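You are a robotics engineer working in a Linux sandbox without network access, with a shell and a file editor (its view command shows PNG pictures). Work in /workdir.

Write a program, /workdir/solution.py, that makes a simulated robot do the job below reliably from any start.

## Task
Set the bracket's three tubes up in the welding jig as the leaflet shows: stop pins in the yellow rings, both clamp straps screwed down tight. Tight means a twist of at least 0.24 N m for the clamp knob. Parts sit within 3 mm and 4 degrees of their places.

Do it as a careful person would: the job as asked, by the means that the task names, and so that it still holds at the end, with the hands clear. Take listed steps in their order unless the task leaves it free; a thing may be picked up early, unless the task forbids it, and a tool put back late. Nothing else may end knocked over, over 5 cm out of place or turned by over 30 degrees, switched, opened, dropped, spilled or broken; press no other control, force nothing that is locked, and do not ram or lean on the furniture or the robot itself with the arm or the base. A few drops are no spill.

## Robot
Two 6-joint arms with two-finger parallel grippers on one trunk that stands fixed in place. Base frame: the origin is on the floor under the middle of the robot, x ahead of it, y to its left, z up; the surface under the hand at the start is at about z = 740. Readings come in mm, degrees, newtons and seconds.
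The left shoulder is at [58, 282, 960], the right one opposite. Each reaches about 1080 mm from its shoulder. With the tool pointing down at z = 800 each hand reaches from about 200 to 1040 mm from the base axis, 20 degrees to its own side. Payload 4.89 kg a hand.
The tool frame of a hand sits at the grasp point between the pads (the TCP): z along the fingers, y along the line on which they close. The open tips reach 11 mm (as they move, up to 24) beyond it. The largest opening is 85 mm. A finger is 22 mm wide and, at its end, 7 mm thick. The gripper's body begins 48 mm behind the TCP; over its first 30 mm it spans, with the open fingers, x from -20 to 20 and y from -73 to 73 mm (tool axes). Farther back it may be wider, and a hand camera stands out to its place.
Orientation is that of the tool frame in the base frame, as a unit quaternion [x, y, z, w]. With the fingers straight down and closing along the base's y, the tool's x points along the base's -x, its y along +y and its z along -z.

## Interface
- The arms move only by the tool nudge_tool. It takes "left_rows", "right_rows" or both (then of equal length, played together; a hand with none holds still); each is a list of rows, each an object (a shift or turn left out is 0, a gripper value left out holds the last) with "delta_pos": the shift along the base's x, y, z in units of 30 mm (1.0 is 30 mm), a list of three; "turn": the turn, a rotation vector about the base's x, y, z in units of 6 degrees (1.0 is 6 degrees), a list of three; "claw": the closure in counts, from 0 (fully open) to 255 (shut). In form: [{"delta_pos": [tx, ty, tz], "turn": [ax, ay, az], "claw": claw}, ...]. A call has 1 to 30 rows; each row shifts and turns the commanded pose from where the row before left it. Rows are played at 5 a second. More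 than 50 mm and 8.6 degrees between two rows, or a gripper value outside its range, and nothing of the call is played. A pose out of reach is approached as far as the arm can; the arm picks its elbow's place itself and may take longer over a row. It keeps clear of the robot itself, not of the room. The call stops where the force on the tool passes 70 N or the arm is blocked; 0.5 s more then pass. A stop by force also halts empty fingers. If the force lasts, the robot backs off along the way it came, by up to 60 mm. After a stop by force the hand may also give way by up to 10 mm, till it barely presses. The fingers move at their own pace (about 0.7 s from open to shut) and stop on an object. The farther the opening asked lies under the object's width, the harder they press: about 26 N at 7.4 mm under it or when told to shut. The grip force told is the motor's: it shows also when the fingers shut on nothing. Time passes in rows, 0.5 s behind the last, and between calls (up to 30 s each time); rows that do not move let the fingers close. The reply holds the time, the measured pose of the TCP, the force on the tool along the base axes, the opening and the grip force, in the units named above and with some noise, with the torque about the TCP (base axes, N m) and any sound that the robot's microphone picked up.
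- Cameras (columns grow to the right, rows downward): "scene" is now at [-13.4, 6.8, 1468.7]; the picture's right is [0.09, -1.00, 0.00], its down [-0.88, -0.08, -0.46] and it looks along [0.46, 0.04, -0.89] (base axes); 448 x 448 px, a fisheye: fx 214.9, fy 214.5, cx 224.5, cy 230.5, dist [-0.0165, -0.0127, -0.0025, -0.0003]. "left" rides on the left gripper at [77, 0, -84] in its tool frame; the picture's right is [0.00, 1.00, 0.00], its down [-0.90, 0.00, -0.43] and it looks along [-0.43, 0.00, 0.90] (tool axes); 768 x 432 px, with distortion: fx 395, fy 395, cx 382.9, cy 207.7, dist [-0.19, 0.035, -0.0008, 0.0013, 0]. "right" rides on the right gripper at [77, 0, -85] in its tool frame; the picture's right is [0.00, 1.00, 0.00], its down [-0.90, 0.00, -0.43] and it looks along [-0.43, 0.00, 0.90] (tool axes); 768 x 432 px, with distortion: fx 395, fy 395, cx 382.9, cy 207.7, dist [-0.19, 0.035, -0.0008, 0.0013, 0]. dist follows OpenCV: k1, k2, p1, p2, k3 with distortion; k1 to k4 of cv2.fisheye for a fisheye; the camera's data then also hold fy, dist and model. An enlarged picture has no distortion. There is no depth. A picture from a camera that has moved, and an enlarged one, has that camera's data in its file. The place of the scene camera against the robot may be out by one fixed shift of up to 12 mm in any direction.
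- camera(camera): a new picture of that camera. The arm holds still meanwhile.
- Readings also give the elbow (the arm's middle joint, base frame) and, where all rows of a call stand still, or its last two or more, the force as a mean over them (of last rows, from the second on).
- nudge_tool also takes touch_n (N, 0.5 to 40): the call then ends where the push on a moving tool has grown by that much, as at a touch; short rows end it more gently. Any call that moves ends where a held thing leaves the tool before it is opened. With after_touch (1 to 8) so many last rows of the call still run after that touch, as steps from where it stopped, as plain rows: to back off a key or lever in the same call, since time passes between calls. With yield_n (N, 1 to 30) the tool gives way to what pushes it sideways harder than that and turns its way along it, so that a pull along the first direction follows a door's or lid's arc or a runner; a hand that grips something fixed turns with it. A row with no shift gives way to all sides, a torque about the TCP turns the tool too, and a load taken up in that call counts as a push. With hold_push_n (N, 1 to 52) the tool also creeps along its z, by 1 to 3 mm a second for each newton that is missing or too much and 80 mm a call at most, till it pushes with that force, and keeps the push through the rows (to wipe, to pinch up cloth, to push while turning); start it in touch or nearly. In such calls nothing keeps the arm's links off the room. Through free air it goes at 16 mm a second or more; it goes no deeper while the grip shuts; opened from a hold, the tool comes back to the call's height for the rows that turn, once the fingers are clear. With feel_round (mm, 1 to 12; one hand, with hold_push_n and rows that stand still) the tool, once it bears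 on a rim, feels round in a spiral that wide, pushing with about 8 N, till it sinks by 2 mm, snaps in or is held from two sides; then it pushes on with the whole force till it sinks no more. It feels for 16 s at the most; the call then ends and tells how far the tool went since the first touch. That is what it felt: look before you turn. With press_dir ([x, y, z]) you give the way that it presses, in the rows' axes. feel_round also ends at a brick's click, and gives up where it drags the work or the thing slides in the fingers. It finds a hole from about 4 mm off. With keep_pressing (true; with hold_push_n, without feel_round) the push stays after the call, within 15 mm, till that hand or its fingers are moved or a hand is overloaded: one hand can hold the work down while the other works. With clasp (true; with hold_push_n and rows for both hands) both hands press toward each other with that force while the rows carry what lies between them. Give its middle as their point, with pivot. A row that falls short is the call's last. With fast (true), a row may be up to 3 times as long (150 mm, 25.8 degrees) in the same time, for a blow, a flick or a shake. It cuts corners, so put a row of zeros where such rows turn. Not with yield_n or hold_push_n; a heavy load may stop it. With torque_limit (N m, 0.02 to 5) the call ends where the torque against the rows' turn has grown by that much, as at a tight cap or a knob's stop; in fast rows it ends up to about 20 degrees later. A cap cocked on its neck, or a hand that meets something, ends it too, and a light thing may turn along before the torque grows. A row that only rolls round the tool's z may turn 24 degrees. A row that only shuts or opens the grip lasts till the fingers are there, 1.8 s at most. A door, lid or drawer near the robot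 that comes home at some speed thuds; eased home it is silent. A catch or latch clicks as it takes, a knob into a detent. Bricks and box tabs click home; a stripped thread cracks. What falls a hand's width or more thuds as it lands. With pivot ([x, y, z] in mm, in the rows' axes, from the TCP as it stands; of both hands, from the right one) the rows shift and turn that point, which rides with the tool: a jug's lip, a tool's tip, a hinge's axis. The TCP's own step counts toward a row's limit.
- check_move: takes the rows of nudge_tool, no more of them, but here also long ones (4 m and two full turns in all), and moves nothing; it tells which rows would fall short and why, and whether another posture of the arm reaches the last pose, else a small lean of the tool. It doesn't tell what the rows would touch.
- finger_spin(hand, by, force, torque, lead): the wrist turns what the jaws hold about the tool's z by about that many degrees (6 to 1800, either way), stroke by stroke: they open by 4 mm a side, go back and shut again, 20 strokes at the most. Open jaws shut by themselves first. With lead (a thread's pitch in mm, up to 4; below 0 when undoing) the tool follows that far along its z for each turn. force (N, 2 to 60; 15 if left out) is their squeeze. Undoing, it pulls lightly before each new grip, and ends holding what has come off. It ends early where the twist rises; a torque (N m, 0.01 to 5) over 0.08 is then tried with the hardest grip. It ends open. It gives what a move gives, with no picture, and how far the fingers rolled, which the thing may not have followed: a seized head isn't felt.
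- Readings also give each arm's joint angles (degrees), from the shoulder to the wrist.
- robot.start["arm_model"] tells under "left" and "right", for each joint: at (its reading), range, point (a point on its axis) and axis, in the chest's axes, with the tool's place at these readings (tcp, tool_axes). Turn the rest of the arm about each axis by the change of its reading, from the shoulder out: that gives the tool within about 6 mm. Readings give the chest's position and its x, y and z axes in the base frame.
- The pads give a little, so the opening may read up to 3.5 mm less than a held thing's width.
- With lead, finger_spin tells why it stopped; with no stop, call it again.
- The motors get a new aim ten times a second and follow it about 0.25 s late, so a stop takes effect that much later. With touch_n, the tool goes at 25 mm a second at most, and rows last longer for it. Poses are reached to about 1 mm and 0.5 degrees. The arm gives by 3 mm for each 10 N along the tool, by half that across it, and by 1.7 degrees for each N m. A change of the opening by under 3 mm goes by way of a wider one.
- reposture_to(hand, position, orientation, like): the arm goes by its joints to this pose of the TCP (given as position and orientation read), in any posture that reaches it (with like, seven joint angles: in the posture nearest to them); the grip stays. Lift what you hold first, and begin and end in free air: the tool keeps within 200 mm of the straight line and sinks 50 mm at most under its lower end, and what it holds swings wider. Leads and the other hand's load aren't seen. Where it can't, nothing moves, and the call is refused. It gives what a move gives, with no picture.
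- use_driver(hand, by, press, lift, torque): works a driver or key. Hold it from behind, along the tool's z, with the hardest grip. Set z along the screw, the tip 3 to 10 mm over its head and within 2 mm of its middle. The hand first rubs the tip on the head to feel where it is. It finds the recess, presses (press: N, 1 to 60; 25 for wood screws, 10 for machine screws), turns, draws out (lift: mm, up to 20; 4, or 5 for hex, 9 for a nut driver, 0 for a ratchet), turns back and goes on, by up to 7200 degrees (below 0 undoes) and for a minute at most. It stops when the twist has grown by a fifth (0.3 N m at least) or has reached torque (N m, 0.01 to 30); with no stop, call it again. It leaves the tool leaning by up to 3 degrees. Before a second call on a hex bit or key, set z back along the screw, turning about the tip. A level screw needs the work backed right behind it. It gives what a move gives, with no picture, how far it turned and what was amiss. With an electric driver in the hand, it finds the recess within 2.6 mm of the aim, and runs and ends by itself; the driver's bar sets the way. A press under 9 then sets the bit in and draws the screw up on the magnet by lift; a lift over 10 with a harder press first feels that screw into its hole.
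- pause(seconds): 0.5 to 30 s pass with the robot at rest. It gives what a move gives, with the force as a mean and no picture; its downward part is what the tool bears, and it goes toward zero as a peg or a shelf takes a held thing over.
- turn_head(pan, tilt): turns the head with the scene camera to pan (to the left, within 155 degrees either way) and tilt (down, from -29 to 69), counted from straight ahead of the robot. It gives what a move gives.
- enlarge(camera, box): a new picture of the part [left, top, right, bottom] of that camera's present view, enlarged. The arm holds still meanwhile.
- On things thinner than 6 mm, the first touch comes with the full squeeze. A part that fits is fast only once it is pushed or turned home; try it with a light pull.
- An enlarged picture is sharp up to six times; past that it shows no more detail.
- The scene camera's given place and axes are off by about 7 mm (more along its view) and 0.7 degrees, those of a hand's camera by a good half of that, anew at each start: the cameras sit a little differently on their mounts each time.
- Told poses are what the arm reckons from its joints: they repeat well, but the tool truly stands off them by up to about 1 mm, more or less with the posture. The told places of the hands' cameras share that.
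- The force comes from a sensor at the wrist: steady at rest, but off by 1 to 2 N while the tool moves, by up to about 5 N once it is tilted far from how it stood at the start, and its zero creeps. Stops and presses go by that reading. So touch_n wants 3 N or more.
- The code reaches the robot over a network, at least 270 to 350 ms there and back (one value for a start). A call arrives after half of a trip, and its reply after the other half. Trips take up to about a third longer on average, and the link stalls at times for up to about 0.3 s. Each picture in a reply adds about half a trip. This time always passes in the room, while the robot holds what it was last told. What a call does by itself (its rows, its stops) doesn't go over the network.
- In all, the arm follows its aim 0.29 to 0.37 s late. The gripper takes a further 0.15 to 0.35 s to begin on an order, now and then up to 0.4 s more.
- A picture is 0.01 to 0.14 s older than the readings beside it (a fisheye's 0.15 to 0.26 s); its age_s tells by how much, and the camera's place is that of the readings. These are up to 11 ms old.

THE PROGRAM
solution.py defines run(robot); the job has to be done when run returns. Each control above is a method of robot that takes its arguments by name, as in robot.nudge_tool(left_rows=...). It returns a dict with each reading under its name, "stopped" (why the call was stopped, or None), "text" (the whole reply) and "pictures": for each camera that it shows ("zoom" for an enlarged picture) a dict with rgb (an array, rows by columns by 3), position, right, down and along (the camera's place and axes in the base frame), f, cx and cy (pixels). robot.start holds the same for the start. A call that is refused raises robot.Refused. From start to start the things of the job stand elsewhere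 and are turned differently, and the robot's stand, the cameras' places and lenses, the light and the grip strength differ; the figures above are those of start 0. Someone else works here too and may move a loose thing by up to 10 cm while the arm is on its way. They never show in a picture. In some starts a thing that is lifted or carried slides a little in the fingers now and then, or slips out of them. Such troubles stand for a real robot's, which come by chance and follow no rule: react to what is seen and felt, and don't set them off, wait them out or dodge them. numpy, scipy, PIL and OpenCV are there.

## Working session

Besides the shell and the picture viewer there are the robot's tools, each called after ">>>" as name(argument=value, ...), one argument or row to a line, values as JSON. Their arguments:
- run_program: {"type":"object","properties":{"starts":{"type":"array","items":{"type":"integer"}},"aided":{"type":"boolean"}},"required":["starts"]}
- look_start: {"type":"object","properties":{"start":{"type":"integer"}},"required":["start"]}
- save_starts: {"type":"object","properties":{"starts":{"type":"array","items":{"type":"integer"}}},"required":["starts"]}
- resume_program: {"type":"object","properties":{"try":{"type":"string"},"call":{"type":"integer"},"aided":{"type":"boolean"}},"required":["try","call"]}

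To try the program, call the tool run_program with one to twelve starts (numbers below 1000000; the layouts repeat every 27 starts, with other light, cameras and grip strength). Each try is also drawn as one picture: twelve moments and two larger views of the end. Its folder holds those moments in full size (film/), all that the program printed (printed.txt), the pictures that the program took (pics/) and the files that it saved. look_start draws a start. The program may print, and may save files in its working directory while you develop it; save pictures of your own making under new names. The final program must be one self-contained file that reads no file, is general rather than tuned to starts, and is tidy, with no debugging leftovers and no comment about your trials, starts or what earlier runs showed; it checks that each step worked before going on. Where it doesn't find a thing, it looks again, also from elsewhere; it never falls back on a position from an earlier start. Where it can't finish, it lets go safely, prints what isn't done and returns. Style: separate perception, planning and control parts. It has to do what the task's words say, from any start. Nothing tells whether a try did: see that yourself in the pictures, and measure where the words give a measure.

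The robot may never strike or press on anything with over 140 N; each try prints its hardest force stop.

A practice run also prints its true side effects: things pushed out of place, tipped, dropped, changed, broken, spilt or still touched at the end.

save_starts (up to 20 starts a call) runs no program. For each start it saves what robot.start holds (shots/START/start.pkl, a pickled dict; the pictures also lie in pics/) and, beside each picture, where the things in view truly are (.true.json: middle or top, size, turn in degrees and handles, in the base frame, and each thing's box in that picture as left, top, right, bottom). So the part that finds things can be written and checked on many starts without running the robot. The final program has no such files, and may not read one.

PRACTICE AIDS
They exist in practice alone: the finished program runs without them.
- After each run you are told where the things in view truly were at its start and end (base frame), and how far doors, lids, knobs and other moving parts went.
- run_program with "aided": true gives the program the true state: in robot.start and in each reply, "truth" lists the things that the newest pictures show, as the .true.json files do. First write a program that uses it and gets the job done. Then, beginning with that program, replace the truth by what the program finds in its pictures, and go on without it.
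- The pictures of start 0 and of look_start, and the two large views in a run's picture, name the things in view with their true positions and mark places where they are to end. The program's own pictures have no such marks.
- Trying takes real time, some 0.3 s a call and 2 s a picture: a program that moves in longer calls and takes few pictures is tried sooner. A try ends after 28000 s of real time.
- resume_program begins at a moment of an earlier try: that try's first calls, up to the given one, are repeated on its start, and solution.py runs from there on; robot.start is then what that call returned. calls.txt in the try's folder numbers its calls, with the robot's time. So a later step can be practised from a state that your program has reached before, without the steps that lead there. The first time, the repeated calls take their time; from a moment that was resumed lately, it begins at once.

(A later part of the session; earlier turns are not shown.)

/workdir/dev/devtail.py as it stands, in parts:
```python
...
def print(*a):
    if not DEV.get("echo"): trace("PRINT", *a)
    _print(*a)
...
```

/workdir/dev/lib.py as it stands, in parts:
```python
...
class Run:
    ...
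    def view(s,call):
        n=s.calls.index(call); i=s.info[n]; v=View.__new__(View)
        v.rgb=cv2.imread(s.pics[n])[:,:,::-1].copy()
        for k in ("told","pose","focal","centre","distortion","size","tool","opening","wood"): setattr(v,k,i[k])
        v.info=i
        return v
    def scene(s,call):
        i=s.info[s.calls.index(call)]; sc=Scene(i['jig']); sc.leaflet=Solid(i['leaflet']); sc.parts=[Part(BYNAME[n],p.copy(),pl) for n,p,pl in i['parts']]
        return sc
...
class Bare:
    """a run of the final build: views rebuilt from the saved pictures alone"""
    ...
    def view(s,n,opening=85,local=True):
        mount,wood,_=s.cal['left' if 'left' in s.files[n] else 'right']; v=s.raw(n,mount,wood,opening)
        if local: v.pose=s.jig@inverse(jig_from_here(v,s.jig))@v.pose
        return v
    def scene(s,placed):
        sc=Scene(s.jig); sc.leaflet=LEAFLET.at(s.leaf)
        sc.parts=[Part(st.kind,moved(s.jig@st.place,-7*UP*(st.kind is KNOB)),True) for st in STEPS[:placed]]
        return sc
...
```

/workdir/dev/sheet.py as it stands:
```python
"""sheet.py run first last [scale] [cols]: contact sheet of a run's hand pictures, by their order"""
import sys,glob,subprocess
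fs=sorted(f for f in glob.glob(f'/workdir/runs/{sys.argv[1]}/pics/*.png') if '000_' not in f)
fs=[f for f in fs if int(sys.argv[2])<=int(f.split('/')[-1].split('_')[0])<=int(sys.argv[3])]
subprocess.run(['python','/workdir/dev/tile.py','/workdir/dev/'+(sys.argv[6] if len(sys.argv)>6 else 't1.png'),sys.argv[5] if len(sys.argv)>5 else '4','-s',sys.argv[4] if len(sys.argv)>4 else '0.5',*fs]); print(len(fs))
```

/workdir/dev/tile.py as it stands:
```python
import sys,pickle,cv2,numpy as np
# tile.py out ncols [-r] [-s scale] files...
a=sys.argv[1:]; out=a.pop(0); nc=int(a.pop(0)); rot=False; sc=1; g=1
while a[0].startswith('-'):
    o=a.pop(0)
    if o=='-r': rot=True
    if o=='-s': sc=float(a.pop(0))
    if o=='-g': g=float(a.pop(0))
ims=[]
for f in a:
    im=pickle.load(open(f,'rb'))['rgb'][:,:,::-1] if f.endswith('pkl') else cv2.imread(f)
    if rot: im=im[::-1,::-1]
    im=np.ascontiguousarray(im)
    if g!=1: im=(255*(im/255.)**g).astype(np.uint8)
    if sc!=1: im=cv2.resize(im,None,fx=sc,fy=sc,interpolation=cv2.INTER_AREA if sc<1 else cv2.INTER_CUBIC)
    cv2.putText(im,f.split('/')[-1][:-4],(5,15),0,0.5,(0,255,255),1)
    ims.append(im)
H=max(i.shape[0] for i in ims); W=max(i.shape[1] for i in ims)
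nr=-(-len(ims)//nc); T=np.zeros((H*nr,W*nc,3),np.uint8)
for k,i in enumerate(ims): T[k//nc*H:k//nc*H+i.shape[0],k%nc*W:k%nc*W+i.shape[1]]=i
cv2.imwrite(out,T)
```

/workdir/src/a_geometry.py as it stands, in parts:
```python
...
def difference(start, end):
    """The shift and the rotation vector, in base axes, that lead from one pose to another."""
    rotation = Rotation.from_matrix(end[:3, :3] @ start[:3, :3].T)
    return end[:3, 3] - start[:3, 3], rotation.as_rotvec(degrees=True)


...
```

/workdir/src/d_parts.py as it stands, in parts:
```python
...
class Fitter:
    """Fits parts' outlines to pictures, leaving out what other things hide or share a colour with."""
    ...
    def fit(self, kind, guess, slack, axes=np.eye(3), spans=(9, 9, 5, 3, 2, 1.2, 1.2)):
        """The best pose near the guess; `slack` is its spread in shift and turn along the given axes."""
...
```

```bash
cd /workdir && sed -n 1440,1735p solution.py
```

```text
    """The robot and its newest readings."""

    def __init__(self, robot):
        self.robot, self.readings = robot, robot.start

    def nudge(self, hand, rows, **options):
        try:
            self.readings = self.robot.nudge_tool(**{hand + "_rows": rows}, **options)
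        except self.robot.Refused as refusal:
            raise Mishap(f"a move was refused ({refusal})") from refusal
        return self.readings["stopped"]


class Arm:
    def __init__(self, link, name):
        self.link, self.name = link, name
        start = link.robot.start
        self.kinematics = Kinematics(start["arm_model"][name], np.array(start["chest position"]))
        self.mount, self.wood = np.eye(4), None
        self.load, self.gripping = None, False
        self.aim = self.pose

    def reading(self, name):
        return np.array(self.link.readings[f"{self.name}_{name}"], float)

    @property
    def pose(self):
        return frame(self.reading("position"), Rotation.from_quat(self.reading("orientation")).as_matrix())

    @property
    def opening(self):
        return float(self.reading("gripper_width"))

    def look(self):
        picture = self.link.robot.camera(camera=self.name)["pictures"][self.name]
        return View(picture, self.mount, self.pose, self.opening, self.wood)

    def play(self, rows, **options):
        """Plays the rows and returns why they were stopped, if they were."""
        stopped = None
        while rows and not stopped:
            stopped, rows = self.link.nudge(self.name, rows[:30], **options), rows[30:]
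            if stopped or (not rows and norm(difference(self.pose, self.aim)[0]) > 8):
                self.aim = self.pose
            if self.load is not None and not self.load.held:
                raise Mishap(f"the {self.load.kind.name} slipped out of the fingers")
            if stopped and "blocked" in stopped:
                raise Mishap(f"the {self.name} arm was blocked")
        return stopped

    def rows_along(self, poses, stride):
        """The rows that lead the arm's aim along the poses."""
        rows = []
        for pose in poses:
            offset, rotation = difference(self.aim, pose)
            count = int(max(norm(offset) // stride, norm(rotation) // 8.4)) + 1
            rows += [{"delta_pos": list(offset / count / 30), "turn": list(rotation / count / 6)}] * count
            self.aim = pose
        return rows

    def follow(self, poses, opening=None):
        """Goes through free air along the poses."""
        rows = self.rows_along(poses, 40) + [{}]
        if opening is not None:
            rows[0] = {**rows[0], "claw": claw_for(opening)}
        stopped = self.play(rows)
        offset, rotation = difference(self.pose, poses[-1])
        if norm(offset) > 1.5 or norm(rotation) > 1.5:
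            self.aim = self.pose
        if stopped or norm(offset) > 8 or norm(rotation) > 4:
            raise Mishap(f"the {self.name} arm did not get where it should ({stopped or 'it fell short'})")

    def settle(self, pose):
        """Goes to the pose and takes out what error is left."""
        for tolerance in (0.5, 0.8):
            offset, rotation = difference(self.pose, pose)
            if norm(offset) > tolerance or norm(rotation) > tolerance:
                self.aim = self.pose
                self.follow([pose])

    def feel(self, pose, force=5.0, creep=0.0):
        """Goes slowly toward the pose, creeping over the last `creep` mm; tells whether it touched something."""
        way = norm(difference(self.aim, pose)[0])
        rows = self.rows_along([between(self.aim, pose, 1 - creep / way)], 4) if way > creep else []
        rows += self.rows_along([pose], 1.4) if creep else []
        return bool(self.play(rows, touch_n=force))

    def feel_round(self, radius):
        self.play([{}] * 3, hold_push_n=7, feel_round=radius, press_dir=[0, 0, -1])
        self.aim = self.pose

    def set_opening(self, opening):
        self.gripping = opening == 0
        self.play([{"claw": claw_for(opening)}])

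    def twist_about(self, centre):
        """The torque on the hand about the upright line through the centre."""
        lever = (self.pose[:3, 3] - centre) / 1000
        return float((self.reading("torque") + np.cross(lever, self.reading("wrist_force")))[2])


def claw_for(opening):
    return int(np.clip(round(255 - 3 * opening), 0, 255))


class Load:
    """A part in a hand."""

    def __init__(self, arm, kind, pose, least_width):
        self.arm, self.kind, self.least_width = arm, kind, least_width
        self.pose = self.origin = pose

    @property
    def pose(self):
        return self.arm.pose @ self.in_hand

    @pose.setter
    def pose(self, pose):
        self.in_hand = inverse(self.arm.pose) @ pose

    @property
    def held(self):
        return self.arm.opening > self.least_width - 2

    def tool_for(self, pose):
        return pose @ inverse(self.in_hand)

    def settle(self, pose):
        self.arm.settle(self.tool_for(pose))

    def feel(self, pose, force=5.0, creep=30.0):
        return self.arm.feel(self.tool_for(pose), force, creep)

    def height_over(self, pose):
        return self.pose[2, 3] - pose[2, 3]


def close_in(arm, kind, tool):
    """Brings the open fingers along their length to either side of a part."""
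    arm.settle(tool @ shift(0, 0, -APPROACH))
    if arm.feel(tool, 4.0):
        if (tool[:3, 3] - arm.pose[:3, 3]) @ tool[:3, 2] > 3:
            raise Mishap(f"the fingers met something on their way to the {kind.name}")
        arm.follow([moved(arm.pose, 0.7 * UP)])


def take(arm, kind, tool, pose, squarely):
    """Grips a part that is at `pose` when the tool is at `tool`, and eases it up."""
    least_width, most_width = (kind.width - 4, kind.width + 4) if squarely else (THINNEST_GRIP, arm.opening - 3)
    arm.set_opening(0)
    if not least_width <= arm.opening <= most_width:
        raise Mishap(f"the fingers shut to {arm.opening:.0f} mm, which is not the {kind.name}")
    across = arm.pose[:3, 1]
    arm.load = Load(arm, kind, moved(pose, across * (across @ (arm.pose[:3, 3] - tool[:3, 3]))), least_width)
    if arm.feel(moved(arm.pose, 16 * UP), 15.0):
        raise Mishap(f"the {kind.name} does not come up freely")


def let_go(arm):
    """Opens the fingers a little and draws them back along their length."""
    arm.load = None
    if arm.gripping:
        arm.set_opening(arm.opening + 9)
    arm.feel(arm.pose @ shift(0, 0, -25), 10.0)
    arm.play(arm.rows_along([arm.pose @ shift(0, 0, -30)], 40) + [{}])


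def shove(arm, tool, by):
    """Brings the shut fingers down behind a part and pushes it along."""
    arm.settle(moved(tool, 50 * UP))
    if arm.feel(tool, 4.0):
        raise Mishap("the fingers came down on something")
    arm.feel(moved(tool, by), 15.0)
    arm.feel(moved(arm.pose, -4 * by / norm(by) + 4 * UP), 15.0)
    arm.follow([moved(arm.pose, 50 * UP)])


def set_down(load, pose):
    """Lowers the part onto the bench; with a leaning strap, the lower finger then needs room to open."""
    if not load.feel(moved(pose, -25 * UP), creep=32):
        raise Mishap(f"the {load.kind.name} found no support")
    if load.kind is STRAP and abs(load.arm.pose[2, 1]) > 0.3:
        load.arm.follow([moved(load.arm.pose, 4 * UP)])


def lower_tube(load, goal, aside):
    """Lowers a tube onto the jig beside its place; one that hangs askew is pressed level."""
    load.settle(moved(goal, aside + 40 * UP))
    load.feel(moved(goal, aside - 12 * UP), 6.0, creep=18)
    if load.height_over(goal) > 2.5:
        load.feel(moved(goal, aside - 15 * UP), 14.0)


def slide_home(load, goal, jig):
    """Slides a tube against its stops both ways, and again a little higher until it goes no farther."""
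    ways, level = np.sign(SLIDES[load.kind]) @ jig[:3, :3].T, load.pose[2, 3]
    for lift in (0.6, 1.2, 1.8):
        before = load.pose[:3, 3]
        for way, other in zip(ways, ways[::-1]):
            load.settle(frame([*load.pose[:2, 3], level + lift] - 0.8 * other, goal[:3, :3]))
            ahead = (goal[:3, 3] - load.pose[:3, 3]) @ way
            if not load.feel(moved(load.pose, (max(ahead, 0) + 14) * way), 7.0):
                raise Mishap(f"the {load.kind.name} met no stop")
        load.feel(moved(load.pose, 7 * sum(ways)), 10.0)
        if (ways @ (load.pose[:3, 3] - before)).max() < 1.0:
            break
    load.feel(moved(load.pose, -3 * UP), 4.0)


def insert(load, goal, aside, free_height):
    """Lowers a pin into its hole, or a strap or knob over its stud; they meet at `free_height` over the goal."""
    start = moved(goal, (free_height + 6) * UP)
    if load.feel(moved(start, aside), creep=0):
        raise Mishap(f"the {load.kind.name} came down on something")
    if np.any(aside):
        load.feel(start, 8.0)
    load.settle(start)
    load.feel(moved(goal, -6 * UP), creep=44)
    if load.height_over(goal) > 3:
        load.arm.feel_round(4)
    if load.height_over(goal) < -5 or norm((load.pose - goal)[:2, 3]) > 6:
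        raise Mishap(f"the {load.kind.name} missed its seat")


class Screwing:
    """A hand at work on a knob that stands on its stud; the open fingers are round the knob at first."""

    def __init__(self, arm, stroke, centre):
        self.arm, self.stroke, self.centre = arm, stroke, centre
        self.hold, self.spin = stroke.hold, (stroke.first + stroke.last) / 2
        self.turned, self.idle_twists = 0.0, {}

    @property
    def twist(self):
        """The twist that the knob takes; what the sensor shows with open fingers varies along the stroke."""
        idle = np.interp(self.spin, *zip(*sorted(self.idle_twists.items())))
        return self.arm.twist_about(self.centre) - idle

    def arc(self, end, pitch):
        spins = np.linspace(self.spin, end, int(abs(end - self.spin) // 8) + 2)[1:]
        return [frame(self.centre + UP * pitch * (spin - self.spin) / 360) @ turn("z", spin) @ self.hold
                for spin in spins]

    def regrip(self):
        """Goes back with open fingers and grips anew; the knob's lobes set the hand a little off its axis."""
        arm = self.arm
        arm.set_opening(KNOB.width + 11)
        self.hold, self.idle_twists = self.stroke.hold, {self.spin: arm.twist_about(self.centre)}
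        arm.follow(self.arc(self.stroke.first, 0))
        self.spin = self.stroke.first
        self.idle_twists[self.spin] = arm.twist_about(self.centre)
        arm.set_opening(0)
        if abs(arm.opening - KNOB.width) > 4:
            raise Mishap("the fingers missed the knob")
        self.hold = self.hold @ shift(0, np.clip((inverse(arm.aim) @ arm.pose)[1, 3], -2, 2), 0)

    def advance(self, degrees, **options):
        """Turns the knob on, and tells whether that was stopped."""
        if not self.arm.gripping or self.spin - self.stroke.last < 6:
            self.regrip()
        end = max(self.stroke.last, self.spin - degrees)
        stopped = self.arm.play(self.arm.rows_along(self.arc(end, THREAD_PITCH), 40) + [{}], **options)
        middle = (self.spin + end) / 2
        made = self.spin - middle - wrapped(heading((self.arm.aim @ inverse(self.hold))[:3, 0]) - middle)
        self.spin, self.turned = self.spin - made, self.turned + made
        self.centre = self.centre - UP * THREAD_PITCH * made / 360
        return bool(stopped)

    def tighten(self):
        """Runs the knob down in long strokes, then in small steps once it resists; returns the greatest twist felt.

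        A weak grip skips over the lobes short of the twist aimed at; a lesser twist, felt repeatedly, will then do.
        """
        small_steps, twists = 0, []
        while self.turned < 3200:
            stopped = self.advance(5) if small_steps else self.advance(220, torque_limit=0.15)
            if small_steps:
                twists.append(self.twist)
                if self.twist > TWIST_AIMED_AT or sum(felt > TWIST_ENOUGH for felt in twists) >= 6:
                    return max(twists)
            small_steps = 16 if stopped or self.twist > 0.15 else max(small_steps - 1, 0)
        raise Mishap("the knob turns without getting tight")


# ======================================================================================
# The job
# ======================================================================================


@dataclass(eq=False)
class Step:
    """A part's place in the jig, and how far aside of it the part is lowered to clear its neighbours."""
    name: str
    kind: Kind
    place: np.ndarray
    aside: tuple = (0, 0, 0)
```

```bash
cd /workdir && cp solution.py bak/final_049.py && cp -r src bak/src_049 && md5sum solution.py && awk 'length>120' solution.py | wc -l && grep -n "trace\|pickle\|open(" solution.py
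```

```text
1de84e8c4e8071dea34e651ad82087cb  solution.py
0
```

>>> run_program(
  starts=[81016,81017,81018,81019,81020,81021,81022,81023],
)

```text
start 81016: the program ran to its end; ended at 1280 s after 458 calls; force stops 0; side effects: none; picture: runs/049_start81016/film.png
truly, at the start (base frame, mm): long leg tube middle [817.0, 309.0, 752.0], turned -171.0 degrees; short leg tube middle [978.0, 478.0, 752.0], turned -91.0 degrees; mitred brace middle [829.0, 422.0, 752.0], turned 1.0 degrees; stop pin middle [981.0, 20.0, 764.0], turned 16.0 degrees; stop pin middle [714.0, -288.0, 764.0], turned -117.0 degrees; stop pin middle [645.0, -166.0, 764.0], turned 56.0 degrees; clamp strap middle [703.0, -91.0, 744.0], turned -10.0 degrees; clamp strap middle [758.0, -195.0, 758.0], turned 0.0 degrees; clamp knob middle [612.0, -57.0, 752.0], turned -123.0 degrees; clamp knob middle [845.0, -103.0, 752.0], turned 91.0 degrees
truly, at the end (base frame, mm): long leg tube middle [888.0, 87.0, 768.0], turned 90.0 degrees; short leg tube middle [788.0, 201.0, 768.0], turned 180.0 degrees; mitred brace middle [831.0, 144.0, 768.0], turned -45.0 degrees; stop pin middle [763.0, 226.0, 766.0], turned 10.0 degrees; stop pin middle [813.0, 125.0, 766.0], turned -66.0 degrees; stop pin middle [913.0, 25.0, 766.0], turned 81.0 degrees; clamp strap middle [728.0, 162.0, 785.0], turned 90.0 degrees; clamp strap middle [850.0, -7.0, 785.0], turned 0.0 degrees; clamp knob middle [728.0, 163.0, 801.0], turned -132.0 degrees; clamp knob middle [851.0, -7.0, 801.0], turned 61.0 degrees
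The knob on the long tube's strap is tight at 0.50 N m.
Trouble: the clamp knob has been moved.
Trouble: the clamp knob is no longer where it was.
The knob on the short tube's strap is tight at 0.49 N m.
The bracket is set up and both knobs are tight.

start 81017: the program ran to its end; ended at 1234 s after 458 calls; force stops 0; side effects: none; picture: runs/049_start81017/film.png
truly, at the start (base frame, mm): long leg tube middle [815.0, 217.0, 752.0], turned -13.0 degrees; short leg tube middle [733.0, 382.0, 752.0], turned -24.0 degrees; mitred brace middle [834.0, 301.0, 752.0], turned -1.0 degrees; stop pin middle [635.0, 34.0, 764.0], turned 149.0 degrees; stop pin middle [982.0, -81.0, 764.0], turned 173.0 degrees; stop pin middle [975.0, -308.0, 764.0], turned -155.0 degrees; clamp strap middle [709.0, -185.0, 744.0], turned -19.0 degrees; clamp strap middle [754.0, -296.0, 758.0], turned 3.0 degrees; clamp knob middle [655.0, -298.0, 752.0], turned 140.0 degrees; clamp knob middle [821.0, -407.0, 752.0], turned 22.0 degrees
truly, at the end (base frame, mm): long leg tube middle [888.0, -13.0, 768.0], turned -90.0 degrees; short leg tube middle [788.0, 100.0, 768.0], turned 0.0 degrees; mitred brace middle [831.0, 43.0, 768.0], turned -45.0 degrees; stop pin middle [763.0, 125.0, 766.0], turned 151.0 degrees; stop pin middle [813.0, 24.0, 766.0], turned -162.0 degrees; stop pin middle [913.0, -76.0, 766.0], turned -145.0 degrees; clamp strap middle [728.0, 62.0, 785.0], turned 90.0 degrees; clamp strap middle [850.0, -107.0, 785.0], turned 0.0 degrees; clamp knob middle [728.0, 62.0, 801.0], turned 137.0 degrees; clamp knob middle [850.0, -107.0, 801.0], turned 21.0 degrees
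The knob on the long tube's strap is tight at 0.50 N m.
The knob on the short tube's strap is tight at 0.46 N m.
The bracket is set up and both knobs are tight.

start 81018: the program ran to its end; ended at 1269 s after 459 calls; force stops 0; side effects: none; picture: runs/049_start81018/film.png
truly, at the start (base frame, mm): long leg tube middle [854.0, 147.0, 752.0], turned -20.0 degrees; short leg tube middle [972.0, 381.0, 752.0], turned -149.0 degrees; mitred brace middle [791.0, 251.0, 752.0], turned 17.0 degrees; stop pin middle [735.0, -422.0, 764.0], turned 89.0 degrees; stop pin middle [632.0, -216.0, 764.0], turned -111.0 degrees; stop pin middle [838.0, -265.0, 764.0], turned -179.0 degrees; clamp strap middle [753.0, -244.0, 744.0], turned -4.0 degrees; clamp strap middle [758.0, -352.0, 758.0], turned -4.0 degrees; clamp knob middle [658.0, -400.0, 752.0], turned -165.0 degrees; clamp knob middle [808.0, -510.0, 752.0], turned 93.0 degrees
truly, at the end (base frame, mm): long leg tube middle [888.0, -63.0, 768.0], turned -90.0 degrees; short leg tube middle [788.0, 50.0, 768.0], turned 0.0 degrees; mitred brace middle [831.0, -6.0, 768.0], turned -44.0 degrees; stop pin middle [813.0, -25.0, 766.0], turned 143.0 degrees; stop pin middle [763.0, 75.0, 766.0], turned -94.0 degrees; stop pin middle [914.0, -124.0, 766.0], turned -169.0 degrees; clamp strap middle [728.0, 13.0, 785.0], turned 90.0 degrees; clamp strap middle [850.0, -157.0, 785.0], turned 0.0 degrees; clamp knob middle [728.0, 13.0, 801.0], turned -158.0 degrees; clamp knob middle [851.0, -157.0, 801.0], turned 94.0 degrees
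The knob on the long tube's strap is tight at 0.45 N m.
The knob on the short tube's strap is tight at 0.46 N m.
The bracket is set up and both knobs are tight.

start 81019: the program ran to its end; ended at 1245 s after 469 calls; force stops 0; side effects: none; picture: runs/049_start81019/film.png
truly, at the start (base frame, mm): long leg tube middle [860.0, 202.0, 752.0], turned -14.0 degrees; short leg tube middle [842.0, 411.0, 752.0], turned 40.0 degrees; mitred brace middle [898.0, 276.0, 752.0], turned -177.0 degrees; stop pin middle [813.0, -368.0, 764.0], turned -116.0 degrees; stop pin middle [641.0, -230.0, 764.0], turned 180.0 degrees; stop pin middle [739.0, -351.0, 764.0], turned 156.0 degrees; clamp strap middle [752.0, -218.0, 758.0], turned 4.0 degrees; clamp strap middle [758.0, -292.0, 758.0], turned 8.0 degrees; clamp knob middle [862.0, -200.0, 752.0], turned 47.0 degrees; clamp knob middle [869.0, -481.0, 752.0], turned -125.0 degrees
truly, at the end (base frame, mm): long leg tube middle [888.0, -13.0, 768.0], turned -90.0 degrees; short leg tube middle [788.0, 101.0, 768.0], turned 0.0 degrees; mitred brace middle [831.0, 44.0, 768.0], turned -45.0 degrees; stop pin middle [813.0, 25.0, 766.0], turned -60.0 degrees; stop pin middle [914.0, -75.0, 766.0], turned -170.0 degrees; stop pin middle [763.0, 125.0, 766.0], turned -171.0 degrees; clamp strap middle [850.0, -106.0, 785.0], turned 0.0 degrees; clamp strap middle [729.0, 63.0, 785.0], turned 90.0 degrees; clamp knob middle [728.0, 63.0, 801.0], turned 40.0 degrees; clamp knob middle [851.0, -107.0, 801.0], turned -126.0 degrees
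The knob on the long tube's strap is tight at 0.50 N m.
Trouble: the clamp knob has been moved.
Trouble: the clamp knob is no longer where it was.
The knob on the short tube's strap is tight at 0.44 N m.
The bracket is set up and both knobs are tight.

start 81020: the program ran to its end; ended at 1255 s after 459 calls; force stops 0; side effects: none; picture: runs/049_start81020/film.png
truly, at the start (base frame, mm): long leg tube middle [815.0, 467.0, 752.0], turned -167.0 degrees; short leg tube middle [839.0, 354.0, 752.0], turned -7.0 degrees; mitred brace middle [806.0, 217.0, 752.0], turned 13.0 degrees; stop pin middle [642.0, -69.0, 752.0], turned -89.0 degrees; stop pin middle [824.0, -359.0, 764.0], turned 62.0 degrees; stop pin middle [991.0, -134.0, 764.0], turned 122.0 degrees; clamp strap middle [759.0, -244.0, 758.0], turned -4.0 degrees; clamp strap middle [756.0, -290.0, 758.0], turned 2.0 degrees; clamp knob middle [1082.0, -347.0, 752.0], turned 113.0 degrees; clamp knob middle [641.0, -152.0, 752.0], turned -132.0 degrees
truly, at the end (base frame, mm): long leg tube middle [888.0, -13.0, 768.0], turned 90.0 degrees; short leg tube middle [788.0, 100.0, 768.0], turned 0.0 degrees; mitred brace middle [831.0, 43.0, 768.0], turned -45.0 degrees; stop pin middle [813.0, 25.0, 766.0], turned 126.0 degrees; stop pin middle [913.0, -75.0, 766.0], turned 90.0 degrees; stop pin middle [763.0, 125.0, 766.0], turned 141.0 degrees; clamp strap middle [728.0, 63.0, 785.0], turned 90.0 degrees; clamp strap middle [850.0, -107.0, 785.0], turned 0.0 degrees; clamp knob middle [728.0, 62.0, 801.0], turned 100.0 degrees; clamp knob middle [850.0, -107.0, 801.0], turned -157.0 degrees
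The knob on the long tube's strap is tight at 0.44 N m.
The knob on the short tube's strap is tight at 0.46 N m.
The bracket is set up and both knobs are tight.

start 81021: the program ran to its end; ended at 1358 s after 500 calls; force stops 0; side effects: none; picture: runs/049_start81021/film.png
truly, at the start (base frame, mm): long leg tube middle [745.0, 224.0, 752.0], turned -176.0 degrees; short leg tube middle [981.0, 417.0, 752.0], turned -21.0 degrees; mitred brace middle [744.0, 328.0, 752.0], turned -17.0 degrees; stop pin middle [983.0, -280.0, 764.0], turned -85.0 degrees; stop pin middle [771.0, -183.0, 764.0], turned 149.0 degrees; stop pin middle [844.0, -229.0, 764.0], turned 123.0 degrees; clamp strap middle [754.0, -238.0, 758.0], turned -9.0 degrees; clamp strap middle [693.0, -308.0, 753.0], turned -25.0 degrees; clamp knob middle [1038.0, -277.0, 752.0], turned 140.0 degrees; clamp knob middle [757.0, -382.0, 752.0], turned -115.0 degrees
truly, at the end (base frame, mm): long leg tube middle [888.0, -13.0, 768.0], turned 90.0 degrees; short leg tube middle [786.0, 100.0, 768.0], turned -1.0 degrees; mitred brace middle [831.0, 44.0, 768.0], turned -44.0 degrees; stop pin middle [813.0, 25.0, 766.0], turned -51.0 degrees; stop pin middle [763.0, 125.0, 766.0], turned 170.0 degrees; stop pin middle [913.0, -76.0, 766.0], turned 128.0 degrees; clamp strap middle [851.0, -107.0, 785.0], turned -1.0 degrees; clamp strap middle [728.0, 61.0, 785.0], turned 90.0 degrees; clamp knob middle [728.0, 62.0, 801.0], turned 127.0 degrees; clamp knob middle [850.0, -107.0, 801.0], turned -126.0 degrees
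Trouble: the long tube has been moved.
Trouble: the long tube is no longer where it was.
Trouble: the long tube slipped out of the fingers.
The knob on the long tube's strap is tight at 0.48 N m.
The knob on the short tube's strap is tight at 0.47 N m.
The bracket is set up and both knobs are tight.

start 81022: the program ran to its end; ended at 1344 s after 485 calls; force stops 0; side effects: none; picture: runs/049_start81022/film.png
truly, at the start (base frame, mm): long leg tube middle [760.0, 242.0, 752.0], turned -171.0 degrees; short leg tube middle [875.0, 511.0, 752.0], turned -94.0 degrees; mitred brace middle [870.0, 326.0, 752.0], turned -10.0 degrees; stop pin middle [848.0, -298.0, 764.0], turned 169.0 degrees; stop pin middle [703.0, -416.0, 764.0], turned 2.0 degrees; stop pin middle [955.0, -14.0, 764.0], turned -20.0 degrees; clamp strap middle [804.0, -144.0, 744.0], turned -6.0 degrees; clamp strap middle [744.0, -291.0, 744.0], turned -12.0 degrees; clamp knob middle [639.0, -36.0, 752.0], turned -19.0 degrees; clamp knob middle [979.0, -227.0, 752.0], turned 146.0 degrees
truly, at the end (base frame, mm): long leg tube middle [888.0, 37.0, 768.0], turned 90.0 degrees; short leg tube middle [788.0, 150.0, 768.0], turned 180.0 degrees; mitred brace middle [831.0, 94.0, 768.0], turned -44.0 degrees; stop pin middle [913.0, -25.0, 766.0], turned -178.0 degrees; stop pin middle [813.0, 75.0, 766.0], turned -91.0 degrees; stop pin middle [763.0, 175.0, 766.0], turned -12.0 degrees; clamp strap middle [728.0, 113.0, 785.0], turned -90.0 degrees; clamp strap middle [851.0, -58.0, 785.0], turned 0.0 degrees; clamp knob middle [850.0, -57.0, 801.0], turned -53.0 degrees; clamp knob middle [728.0, 112.0, 801.0], turned 133.0 degrees
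Trouble: the stop pin is no longer where it was.
Trouble: the brace slipped out of the fingers.
The knob on the long tube's strap is tight at 0.42 N m.
The knob on the short tube's strap is tight at 0.50 N m.
The bracket is set up and both knobs are tight.

start 81023: the program ran to its end; ended at 1222 s after 459 calls; force stops 0; side effects: none; picture: runs/049_start81023/film.png
truly, at the start (base frame, mm): long leg tube middle [932.0, 203.0, 752.0], turned -7.0 degrees; short leg tube middle [951.0, 344.0, 752.0], turned -24.0 degrees; mitred brace middle [789.0, 324.0, 752.0], turned -72.0 degrees; stop pin middle [897.0, -398.0, 764.0], turned 65.0 degrees; stop pin middle [776.0, -511.0, 764.0], turned 15.0 degrees; stop pin middle [1040.0, -115.0, 764.0], turned 77.0 degrees; clamp strap middle [749.0, -284.0, 754.0], turned 12.0 degrees; clamp strap middle [807.0, -349.0, 758.0], turned -8.0 degrees; clamp knob middle [980.0, -488.0, 752.0], turned 166.0 degrees; clamp knob middle [904.0, -327.0, 752.0], turned 178.0 degrees
truly, at the end (base frame, mm): long leg tube middle [938.0, -63.0, 768.0], turned -90.0 degrees; short leg tube middle [837.0, 50.0, 768.0], turned 180.0 degrees; mitred brace middle [881.0, -7.0, 768.0], turned -45.0 degrees; stop pin middle [963.0, -126.0, 766.0], turned 84.0 degrees; stop pin middle [813.0, 75.0, 766.0], turned 62.0 degrees; stop pin middle [863.0, -25.0, 766.0], turned 102.0 degrees; clamp strap middle [778.0, 12.0, 785.0], turned 90.0 degrees; clamp strap middle [900.0, -157.0, 785.0], turned 0.0 degrees; clamp knob middle [778.0, 12.0, 801.0], turned 153.0 degrees; clamp knob middle [900.0, -157.0, 801.0], turned 161.0 degrees
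The knob on the long tube's strap is tight at 0.49 N m.
The knob on the short tube's strap is tight at 0.43 N m.
The bracket is set up and both knobs are tight.
```

```bash
cd /workdir && ls runs/049_start81021/pics/*.png | sed 's/.*\///; s/.png//' | tr '\n' ' '; python dev/sheet.py 049_start81021 150 330 0.33 6 t1.png
```

```text
000_left 000_right 000_scene 004_right 006_right 009_right 012_right 015_right 017_right 024_left 026_left 029_left 032_left 034_left 039_left 042_left 046_left 051_left 055_right 058_right 060_right 064_right 069_right 079_right 083_right 085_right 088_right 090_right 095_right 099_right 109_right 111_right 115_left 117_left 120_left 122_left 124_left 127_left 129_left 131_left 135_left 144_left 147_left 149_left 152_left 154_left 157_left 162_left 186_left 188_left 191_left 194_left 196_left 201_left 205_left 227_left 229_left 231_left 233_left 235_left 239_left 243_left 274_left 276_left 279_right 283_right 285_right 288_right 292_right 304_right 306_right 308_right 310_right 313_right 316_right 320_right 332_right 334_right 336_right 338_right 340_right 344_right 348_right 357_right 360_right 362_right 364_right 366_right 369_right 371_right 374_right 376_right 381_right 385_right 395_right 397_right 400_right 457_right 459_right 461_right 464_right 466_right 469_right 473_right 484_right 486_right 488_right 544_right 547_right 549_right 552_right 554_right 557_right 32
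```

View /workdir/dev/t1.png

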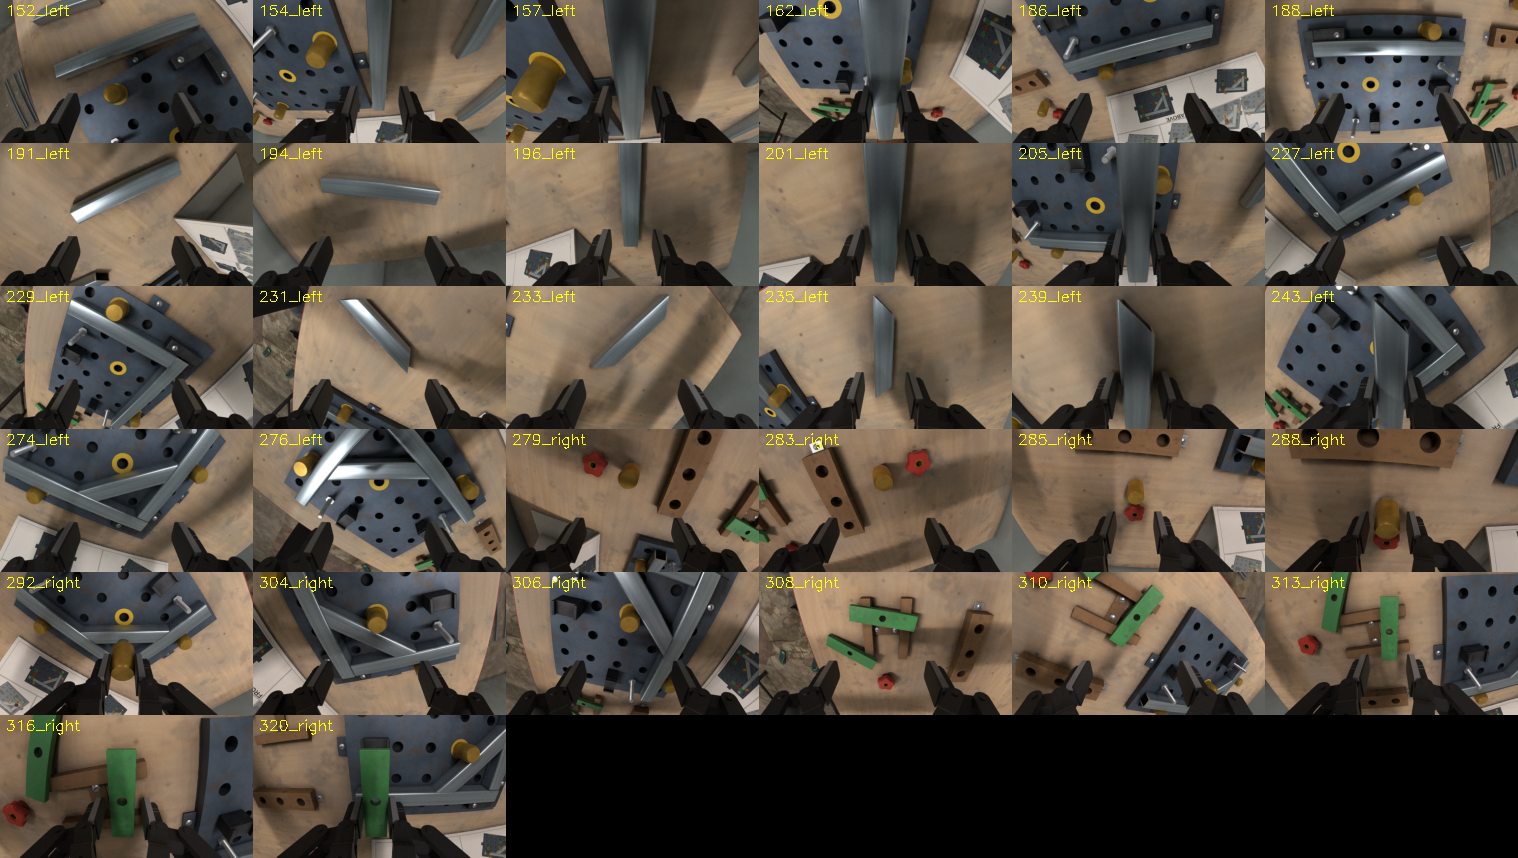

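```bash
cd /workdir && cat > dev/tr1.py <<'EOF'
exec(open('/workdir/dev/lib.py').read())
B=Bare('049_start81021'); print(B.jig[:3,3])
for ns,k in (((227,229),4),((243,),4),((274,276),5),((292,),5),((304,306),6),((348,),7),((357,360),8),((362,364),8),((381,385),8),((459,461),9),((486,488),10),((544,547),10),((552,554),10)):
    sc=B.scene(k); V=[B.view(n) for n in ns]
    for i in (3,):
        part=sc.parts[i]; m=Fitter(V,sc,part).fit(part.kind,part.pose,[5,5,0.01,0.01,0.01,4],spans=(6,5,3,2,1.2,1.2)); o,r=difference(part.pose,m.pose)
        print(ns,part.kind.name,o,r.round(2),m.good,round(m.share,2),m.found)
EOF
python dev/tr1.py
```

```text
[813.7   0.6 755.6]
(227, 229) short tube [-1.1 -0.1 -0. ] [-0. -0. -0.] True 0.96 [  0.  300.3  36.6 314.8]
(243,) short tube [ 0.  -0.3  0. ] [ 0.  -0.   0.2] True 0.97 [ 0.  90.1  0.  94.3]
(274, 276) short tube [-2.6  0.4 -0. ] [-0.  -0.  -0.4] True 0.96 [  0.  273.7  28.  194.1]
(292,) short tube [-2.1  0.2  0. ] [-0.   0.  -0.4] True 0.78 [  0.  136.7  19.6  81.7]
(304, 306) short tube [-1.8  0.   0. ] [ 0.  -0.  -0.3] True 0.96 [  0.  143.9  19.6 143.3]
(348,) short tube [0.  0.4 0. ] [ 0.   0.  -0.4] False 0.36 [ 0.  50.5  0.  46.8]
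(357, 360) short tube [-2.1  0.7  0. ] [-0.   0.  -0.1] True 0.98 [  0.  213.   45.2 113.4]
(362, 364) short tube [-3.6  0.5  0. ] [ 0.  -0.  -0.1] True 0.95 [  1.6 272.1  41.6 215.3]
(381, 385) short tube [0.  0.4 0. ] [ 0.   0.  -0.3] True 0.88 [ 0.  87.4  0.  55.7]
(459, 461) short tube [0. 0. 0.] [0. 0. 0.] False 0.0 [0. 0. 0. 0.]
(486, 488) short tube [-2.4  0.5  0. ] [ 0.  -0.  -0.5] True 0.97 [  0.  255.5  42.3 151.2]
(544, 547) short tube [-2.3  0.2  0. ] [ 0.  -0.  -0.5] True 0.97 [  0.  258.8  38.6 155.8]
(552, 554) short tube [-2.4  0.5  0. ] [ 0.  -0.  -0.1] True 0.96 [  0.  274.1  37.7 182.6]
```

>>> run_program(
  starts=[81024,81025,81026,270000,270001,270002,270003,270004],
)

```text
start 81024: the program ran to its end; ended at 1302 s after 489 calls; force stops 0; side effects: none; picture: runs/050_start81024/film.png
truly, at the start (base frame, mm): long leg tube middle [885.0, 184.0, 752.0], turned 179.0 degrees; short leg tube middle [810.0, 342.0, 752.0], turned -13.0 degrees; mitred brace middle [764.0, 261.0, 752.0], turned 13.0 degrees; stop pin middle [724.0, -270.0, 764.0], turned -7.0 degrees; stop pin middle [807.0, -427.0, 764.0], turned 122.0 degrees; stop pin middle [986.0, -227.0, 764.0], turned -118.0 degrees; clamp strap middle [808.0, -289.0, 758.0], turned -2.0 degrees; clamp strap middle [743.0, -377.0, 751.0], turned -6.0 degrees; clamp knob middle [747.0, -463.0, 752.0], turned 98.0 degrees; clamp knob middle [1115.0, -299.0, 752.0], turned -40.0 degrees
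truly, at the end (base frame, mm): long leg tube middle [938.0, -63.0, 768.0], turned -90.0 degrees; short leg tube middle [837.0, 50.0, 768.0], turned 0.0 degrees; mitred brace middle [881.0, -6.0, 768.0], turned -45.0 degrees; stop pin middle [963.0, -125.0, 766.0], turned 6.0 degrees; stop pin middle [813.0, 75.0, 766.0], turned 156.0 degrees; stop pin middle [863.0, -25.0, 766.0], turned -78.0 degrees; clamp strap middle [900.0, -157.0, 785.0], turned 0.0 degrees; clamp strap middle [778.0, 13.0, 785.0], turned 90.0 degrees; clamp knob middle [901.0, -157.0, 801.0], turned 90.0 degrees; clamp knob middle [778.0, 13.0, 801.0], turned 18.0 degrees
Trouble: the fingers shut to 0 mm, which is not the clamp strap.
The knob on the long tube's strap is tight at 0.47 N m.
The knob on the short tube's strap is tight at 0.52 N m.
The bracket is set up and both knobs are tight.

start 81025: the program ran to its end; ended at 1281 s after 472 calls; force stops 0; side effects: none; picture: runs/050_start81025/film.png
truly, at the start (base frame, mm): long leg tube middle [876.0, 215.0, 752.0], turned 164.0 degrees; short leg tube middle [943.0, 397.0, 752.0], turned 176.0 degrees; mitred brace middle [770.0, 323.0, 752.0], turned -179.0 degrees; stop pin middle [741.0, -369.0, 764.0], turned -59.0 degrees; stop pin middle [929.0, -421.0, 764.0], turned 147.0 degrees; stop pin middle [901.0, -222.0, 764.0], turned -167.0 degrees; clamp strap middle [766.0, -201.0, 751.0], turned 21.0 degrees; clamp strap middle [804.0, -309.0, 758.0], turned 0.0 degrees; clamp knob middle [863.0, -376.0, 752.0], turned -112.0 degrees; clamp knob middle [796.0, -475.0, 752.0], turned 68.0 degrees
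truly, at the end (base frame, mm): long leg tube middle [938.0, -13.0, 768.0], turned 90.0 degrees; short leg tube middle [838.0, 101.0, 768.0], turned 180.0 degrees; mitred brace middle [881.0, 44.0, 768.0], turned -45.0 degrees; stop pin middle [964.0, -75.0, 766.0], turned -33.0 degrees; stop pin middle [813.0, 126.0, 766.0], turned -169.0 degrees; stop pin middle [863.0, 25.0, 766.0], turned -123.0 degrees; clamp strap middle [778.0, 63.0, 785.0], turned -90.0 degrees; clamp strap middle [900.0, -106.0, 785.0], turned 0.0 degrees; clamp knob middle [778.0, 63.0, 801.0], turned -121.0 degrees; clamp knob middle [901.0, -107.0, 801.0], turned 59.0 degrees
Trouble: the fingers shut to 0 mm, which is not the clamp strap.
The knob on the long tube's strap is tight at 0.61 N m.
The knob on the short tube's strap is tight at 0.47 N m.
The bracket is set up and both knobs are tight.

start 81026: the program ran to its end; ended at 1334 s after 504 calls; force stops 0; side effects: none; picture: runs/050_start81026/film.png
truly, at the start (base frame, mm): long leg tube middle [776.0, 262.0, 752.0], turned 14.0 degrees; short leg tube middle [879.0, 447.0, 752.0], turned -32.0 degrees; mitred brace middle [869.0, 349.0, 752.0], turned -9.0 degrees; stop pin middle [834.0, -413.0, 764.0], turned -57.0 degrees; stop pin middle [702.0, -150.0, 764.0], turned -47.0 degrees; stop pin middle [1051.0, -333.0, 764.0], turned 63.0 degrees; clamp strap middle [809.0, -178.0, 758.0], turned 9.0 degrees; clamp strap middle [812.0, -259.0, 758.0], turned 7.0 degrees; clamp knob middle [770.0, -324.0, 752.0], turned 84.0 degrees; clamp knob middle [986.0, -118.0, 752.0], turned 12.0 degrees
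truly, at the end (base frame, mm): long leg tube middle [938.0, 37.0, 768.0], turned -90.0 degrees; short leg tube middle [838.0, 150.0, 768.0], turned 0.0 degrees; mitred brace middle [881.0, 94.0, 768.0], turned -44.0 degrees; stop pin middle [813.0, 175.0, 766.0], turned -11.0 degrees; stop pin middle [963.0, -26.0, 766.0], turned -27.0 degrees; stop pin middle [863.0, 75.0, 766.0], turned 109.0 degrees; clamp strap middle [778.0, 112.0, 785.0], turned 90.0 degrees; clamp strap middle [900.0, -57.0, 785.0], turned 0.0 degrees; clamp knob middle [900.0, -57.0, 801.0], turned 78.0 degrees; clamp knob middle [778.0, 112.0, 801.0], turned -65.0 degrees
The knob on the long tube's strap is tight at 0.47 N m.
The knob on the short tube's strap is tight at 0.44 N m.
The bracket is set up and both knobs are tight.

start 270000: the program ran to its end; ended at 1316 s after 473 calls; force stops 0; side effects: none; picture: runs/050_start270000/film.png
truly, at the start (base frame, mm): long leg tube middle [818.0, 164.0, 752.0], turned 160.0 degrees; short leg tube middle [1003.0, 315.0, 752.0], turned 9.0 degrees; mitred brace middle [885.0, 388.0, 752.0], turned 172.0 degrees; stop pin middle [1026.0, -365.0, 764.0], turned 26.0 degrees; stop pin middle [825.0, -236.0, 752.0], turned 20.0 degrees; stop pin middle [764.0, -227.0, 764.0], turned -41.0 degrees; clamp strap middle [808.0, -283.0, 758.0], turned -3.0 degrees; clamp strap middle [769.0, -383.0, 744.0], turned -19.0 degrees; clamp knob middle [692.0, -284.0, 752.0], turned 17.0 degrees; clamp knob middle [688.0, -112.0, 752.0], turned -60.0 degrees
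truly, at the end (base frame, mm): long leg tube middle [938.0, -63.0, 768.0], turned -90.0 degrees; short leg tube middle [838.0, 50.0, 768.0], turned 0.0 degrees; mitred brace middle [881.0, -7.0, 768.0], turned -45.0 degrees; stop pin middle [813.0, 75.0, 766.0], turned 60.0 degrees; stop pin middle [863.0, -25.0, 766.0], turned 35.0 degrees; stop pin middle [963.0, -125.0, 766.0], turned -25.0 degrees; clamp strap middle [900.0, -156.0, 785.0], turned 0.0 degrees; clamp strap middle [777.0, 11.0, 785.0], turned -90.0 degrees; clamp knob middle [901.0, -157.0, 801.0], turned 0.0 degrees; clamp knob middle [778.0, 13.0, 801.0], turned -88.0 degrees
The knob on the long tube's strap is tight at 0.48 N m.
The knob on the short tube's strap is tight at 0.46 N m.
The bracket is set up and both knobs are tight.

start 270001: the program ran to its end; ended at 1276 s after 450 calls; force stops 0; side effects: none; picture: runs/050_start270001/film.png
truly, at the start (base frame, mm): long leg tube middle [721.0, 146.0, 752.0], turned -5.0 degrees; short leg tube middle [939.0, 241.0, 752.0], turned 115.0 degrees; mitred brace middle [770.0, 369.0, 752.0], turned -166.0 degrees; stop pin middle [850.0, -249.0, 764.0], turned 18.0 degrees; stop pin middle [952.0, -203.0, 764.0], turned -112.0 degrees; stop pin middle [1020.0, -452.0, 764.0], turned -172.0 degrees; clamp strap middle [757.0, -278.0, 758.0], turned -9.0 degrees; clamp strap middle [764.0, -338.0, 758.0], turned 0.0 degrees; clamp knob middle [669.0, -89.0, 752.0], turned -129.0 degrees; clamp knob middle [645.0, -341.0, 752.0], turned 98.0 degrees
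truly, at the end (base frame, mm): long leg tube middle [888.0, -63.0, 768.0], turned 90.0 degrees; short leg tube middle [787.0, 50.0, 768.0], turned 0.0 degrees; mitred brace middle [831.0, -6.0, 768.0], turned -45.0 degrees; stop pin middle [913.0, -125.0, 766.0], turned 25.0 degrees; stop pin middle [763.0, 75.0, 766.0], turned -84.0 degrees; stop pin middle [813.0, -25.0, 766.0], turned -119.0 degrees; clamp strap middle [728.0, 12.0, 785.0], turned 90.0 degrees; clamp strap middle [852.0, -158.0, 785.0], turned 0.0 degrees; clamp knob middle [728.0, 13.0, 801.0], turned -134.0 degrees; clamp knob middle [851.0, -157.0, 801.0], turned 90.0 degrees
The knob on the long tube's strap is tight at 0.49 N m.
The knob on the short tube's strap is tight at 0.47 N m.
The bracket is set up and both knobs are tight.

start 270002: the program ran to its end; ended at 1260 s after 468 calls; force stops 0; side effects: none; picture: runs/050_start270002/film.png
truly, at the start (base frame, mm): long leg tube middle [745.0, 228.0, 752.0], turned 171.0 degrees; short leg tube middle [836.0, 324.0, 752.0], turned 24.0 degrees; mitred brace middle [743.0, 468.0, 752.0], turned 30.0 degrees; stop pin middle [1004.0, -224.0, 764.0], turned 132.0 degrees; stop pin middle [637.0, -282.0, 764.0], turned 36.0 degrees; stop pin middle [810.0, -375.0, 764.0], turned 40.0 degrees; clamp strap middle [758.0, -235.0, 758.0], turned 0.0 degrees; clamp strap middle [760.0, -294.0, 758.0], turned -10.0 degrees; clamp knob middle [654.0, -362.0, 752.0], turned 3.0 degrees; clamp knob middle [638.0, -88.0, 752.0], turned 100.0 degrees
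truly, at the end (base frame, mm): long leg tube middle [888.0, -13.0, 768.0], turned 90.0 degrees; short leg tube middle [788.0, 100.0, 768.0], turned 0.0 degrees; mitred brace middle [831.0, 43.0, 768.0], turned -45.0 degrees; stop pin middle [813.0, 24.0, 766.0], turned 170.0 degrees; stop pin middle [914.0, -76.0, 766.0], turned 56.0 degrees; stop pin middle [763.0, 125.0, 766.0], turned 79.0 degrees; clamp strap middle [850.0, -107.0, 785.0], turned 0.0 degrees; clamp strap middle [728.0, 62.0, 785.0], turned 90.0 degrees; clamp knob middle [728.0, 62.0, 801.0], turned -6.0 degrees; clamp knob middle [850.0, -107.0, 801.0], turned 60.0 degrees
Trouble: the short tube has been moved.
Trouble: the short tube is no longer where it was.
The knob on the long tube's strap is tight at 0.45 N m.
The knob on the short tube's strap is tight at 0.46 N m.
The bracket is set up and both knobs are tight.

start 270003: the program ran to its end; ended at 1237 s after 453 calls; force stops 0; side effects: none; picture: runs/050_start270003/film.png
truly, at the start (base frame, mm): long leg tube middle [741.0, 256.0, 752.0], turned -14.0 degrees; short leg tube middle [864.0, 423.0, 752.0], turned 6.0 degrees; mitred brace middle [710.0, 351.0, 752.0], turned 4.0 degrees; stop pin middle [850.0, -339.0, 764.0], turned -75.0 degrees; stop pin middle [1054.0, -368.0, 764.0], turned 134.0 degrees; stop pin middle [676.0, -192.0, 764.0], turned -95.0 degrees; clamp strap middle [767.0, -191.0, 744.0], turned -4.0 degrees; clamp strap middle [757.0, -295.0, 758.0], turned -7.0 degrees; clamp knob middle [761.0, -439.0, 752.0], turned 70.0 degrees; clamp knob middle [621.0, -114.0, 752.0], turned -9.0 degrees
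truly, at the end (base frame, mm): long leg tube middle [888.0, -13.0, 768.0], turned -90.0 degrees; short leg tube middle [787.0, 100.0, 768.0], turned 0.0 degrees; mitred brace middle [831.0, 43.0, 768.0], turned -45.0 degrees; stop pin middle [763.0, 125.0, 766.0], turned -43.0 degrees; stop pin middle [813.0, 24.0, 766.0], turned -173.0 degrees; stop pin middle [913.0, -76.0, 766.0], turned -81.0 degrees; clamp strap middle [728.0, 62.0, 785.0], turned 90.0 degrees; clamp strap middle [852.0, -106.0, 785.0], turned 1.0 degrees; clamp knob middle [728.0, 62.0, 801.0], turned 66.0 degrees; clamp knob middle [850.0, -107.0, 801.0], turned -45.0 degrees
The knob on the long tube's strap is tight at 0.53 N m.
The knob on the short tube's strap is tight at 0.45 N m.
The bracket is set up and both knobs are tight.

start 270004: the program ran to its end; ended at 1384 s after 504 calls; force stops 0; side effects: none; picture: runs/050_start270004/film.png
truly, at the start (base frame, mm): long leg tube middle [744.0, 211.0, 752.0], turned 173.0 degrees; short leg tube middle [788.0, 328.0, 752.0], turned 167.0 degrees; mitred brace middle [659.0, -9.0, 752.0], turned -78.0 degrees; stop pin middle [849.0, -264.0, 764.0], turned -13.0 degrees; stop pin middle [634.0, -157.0, 764.0], turned 117.0 degrees; stop pin middle [932.0, -497.0, 764.0], turned -120.0 degrees; clamp strap middle [753.0, -291.0, 758.0], turned 1.0 degrees; clamp strap middle [697.0, -374.0, 751.0], turned -20.0 degrees; clamp knob middle [694.0, -223.0, 752.0], turned -84.0 degrees; clamp knob middle [809.0, -468.0, 752.0], turned 69.0 degrees
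truly, at the end (base frame, mm): long leg tube middle [888.0, -63.0, 768.0], turned -90.0 degrees; short leg tube middle [788.0, 50.0, 768.0], turned 180.0 degrees; mitred brace middle [831.0, -7.0, 768.0], turned -45.0 degrees; stop pin middle [763.0, 75.0, 766.0], turned 22.0 degrees; stop pin middle [813.0, -25.0, 766.0], turned 145.0 degrees; stop pin middle [913.0, -125.0, 766.0], turned -97.0 degrees; clamp strap middle [850.0, -157.0, 785.0], turned 0.0 degrees; clamp strap middle [729.0, 12.0, 785.0], turned 90.0 degrees; clamp knob middle [728.0, 12.0, 801.0], turned -161.0 degrees; clamp knob middle [850.0, -157.0, 801.0], turned 60.0 degrees
Trouble: the short tube slipped out of the fingers.
Trouble: the short tube slipped out of the fingers.
Trouble: the fingers shut to 0 mm, which is not the clamp strap.
The knob on the long tube's strap is tight at 0.55 N m.
The knob on the short tube's strap is tight at 0.45 N m.
The bracket is set up and both knobs are tight.
```

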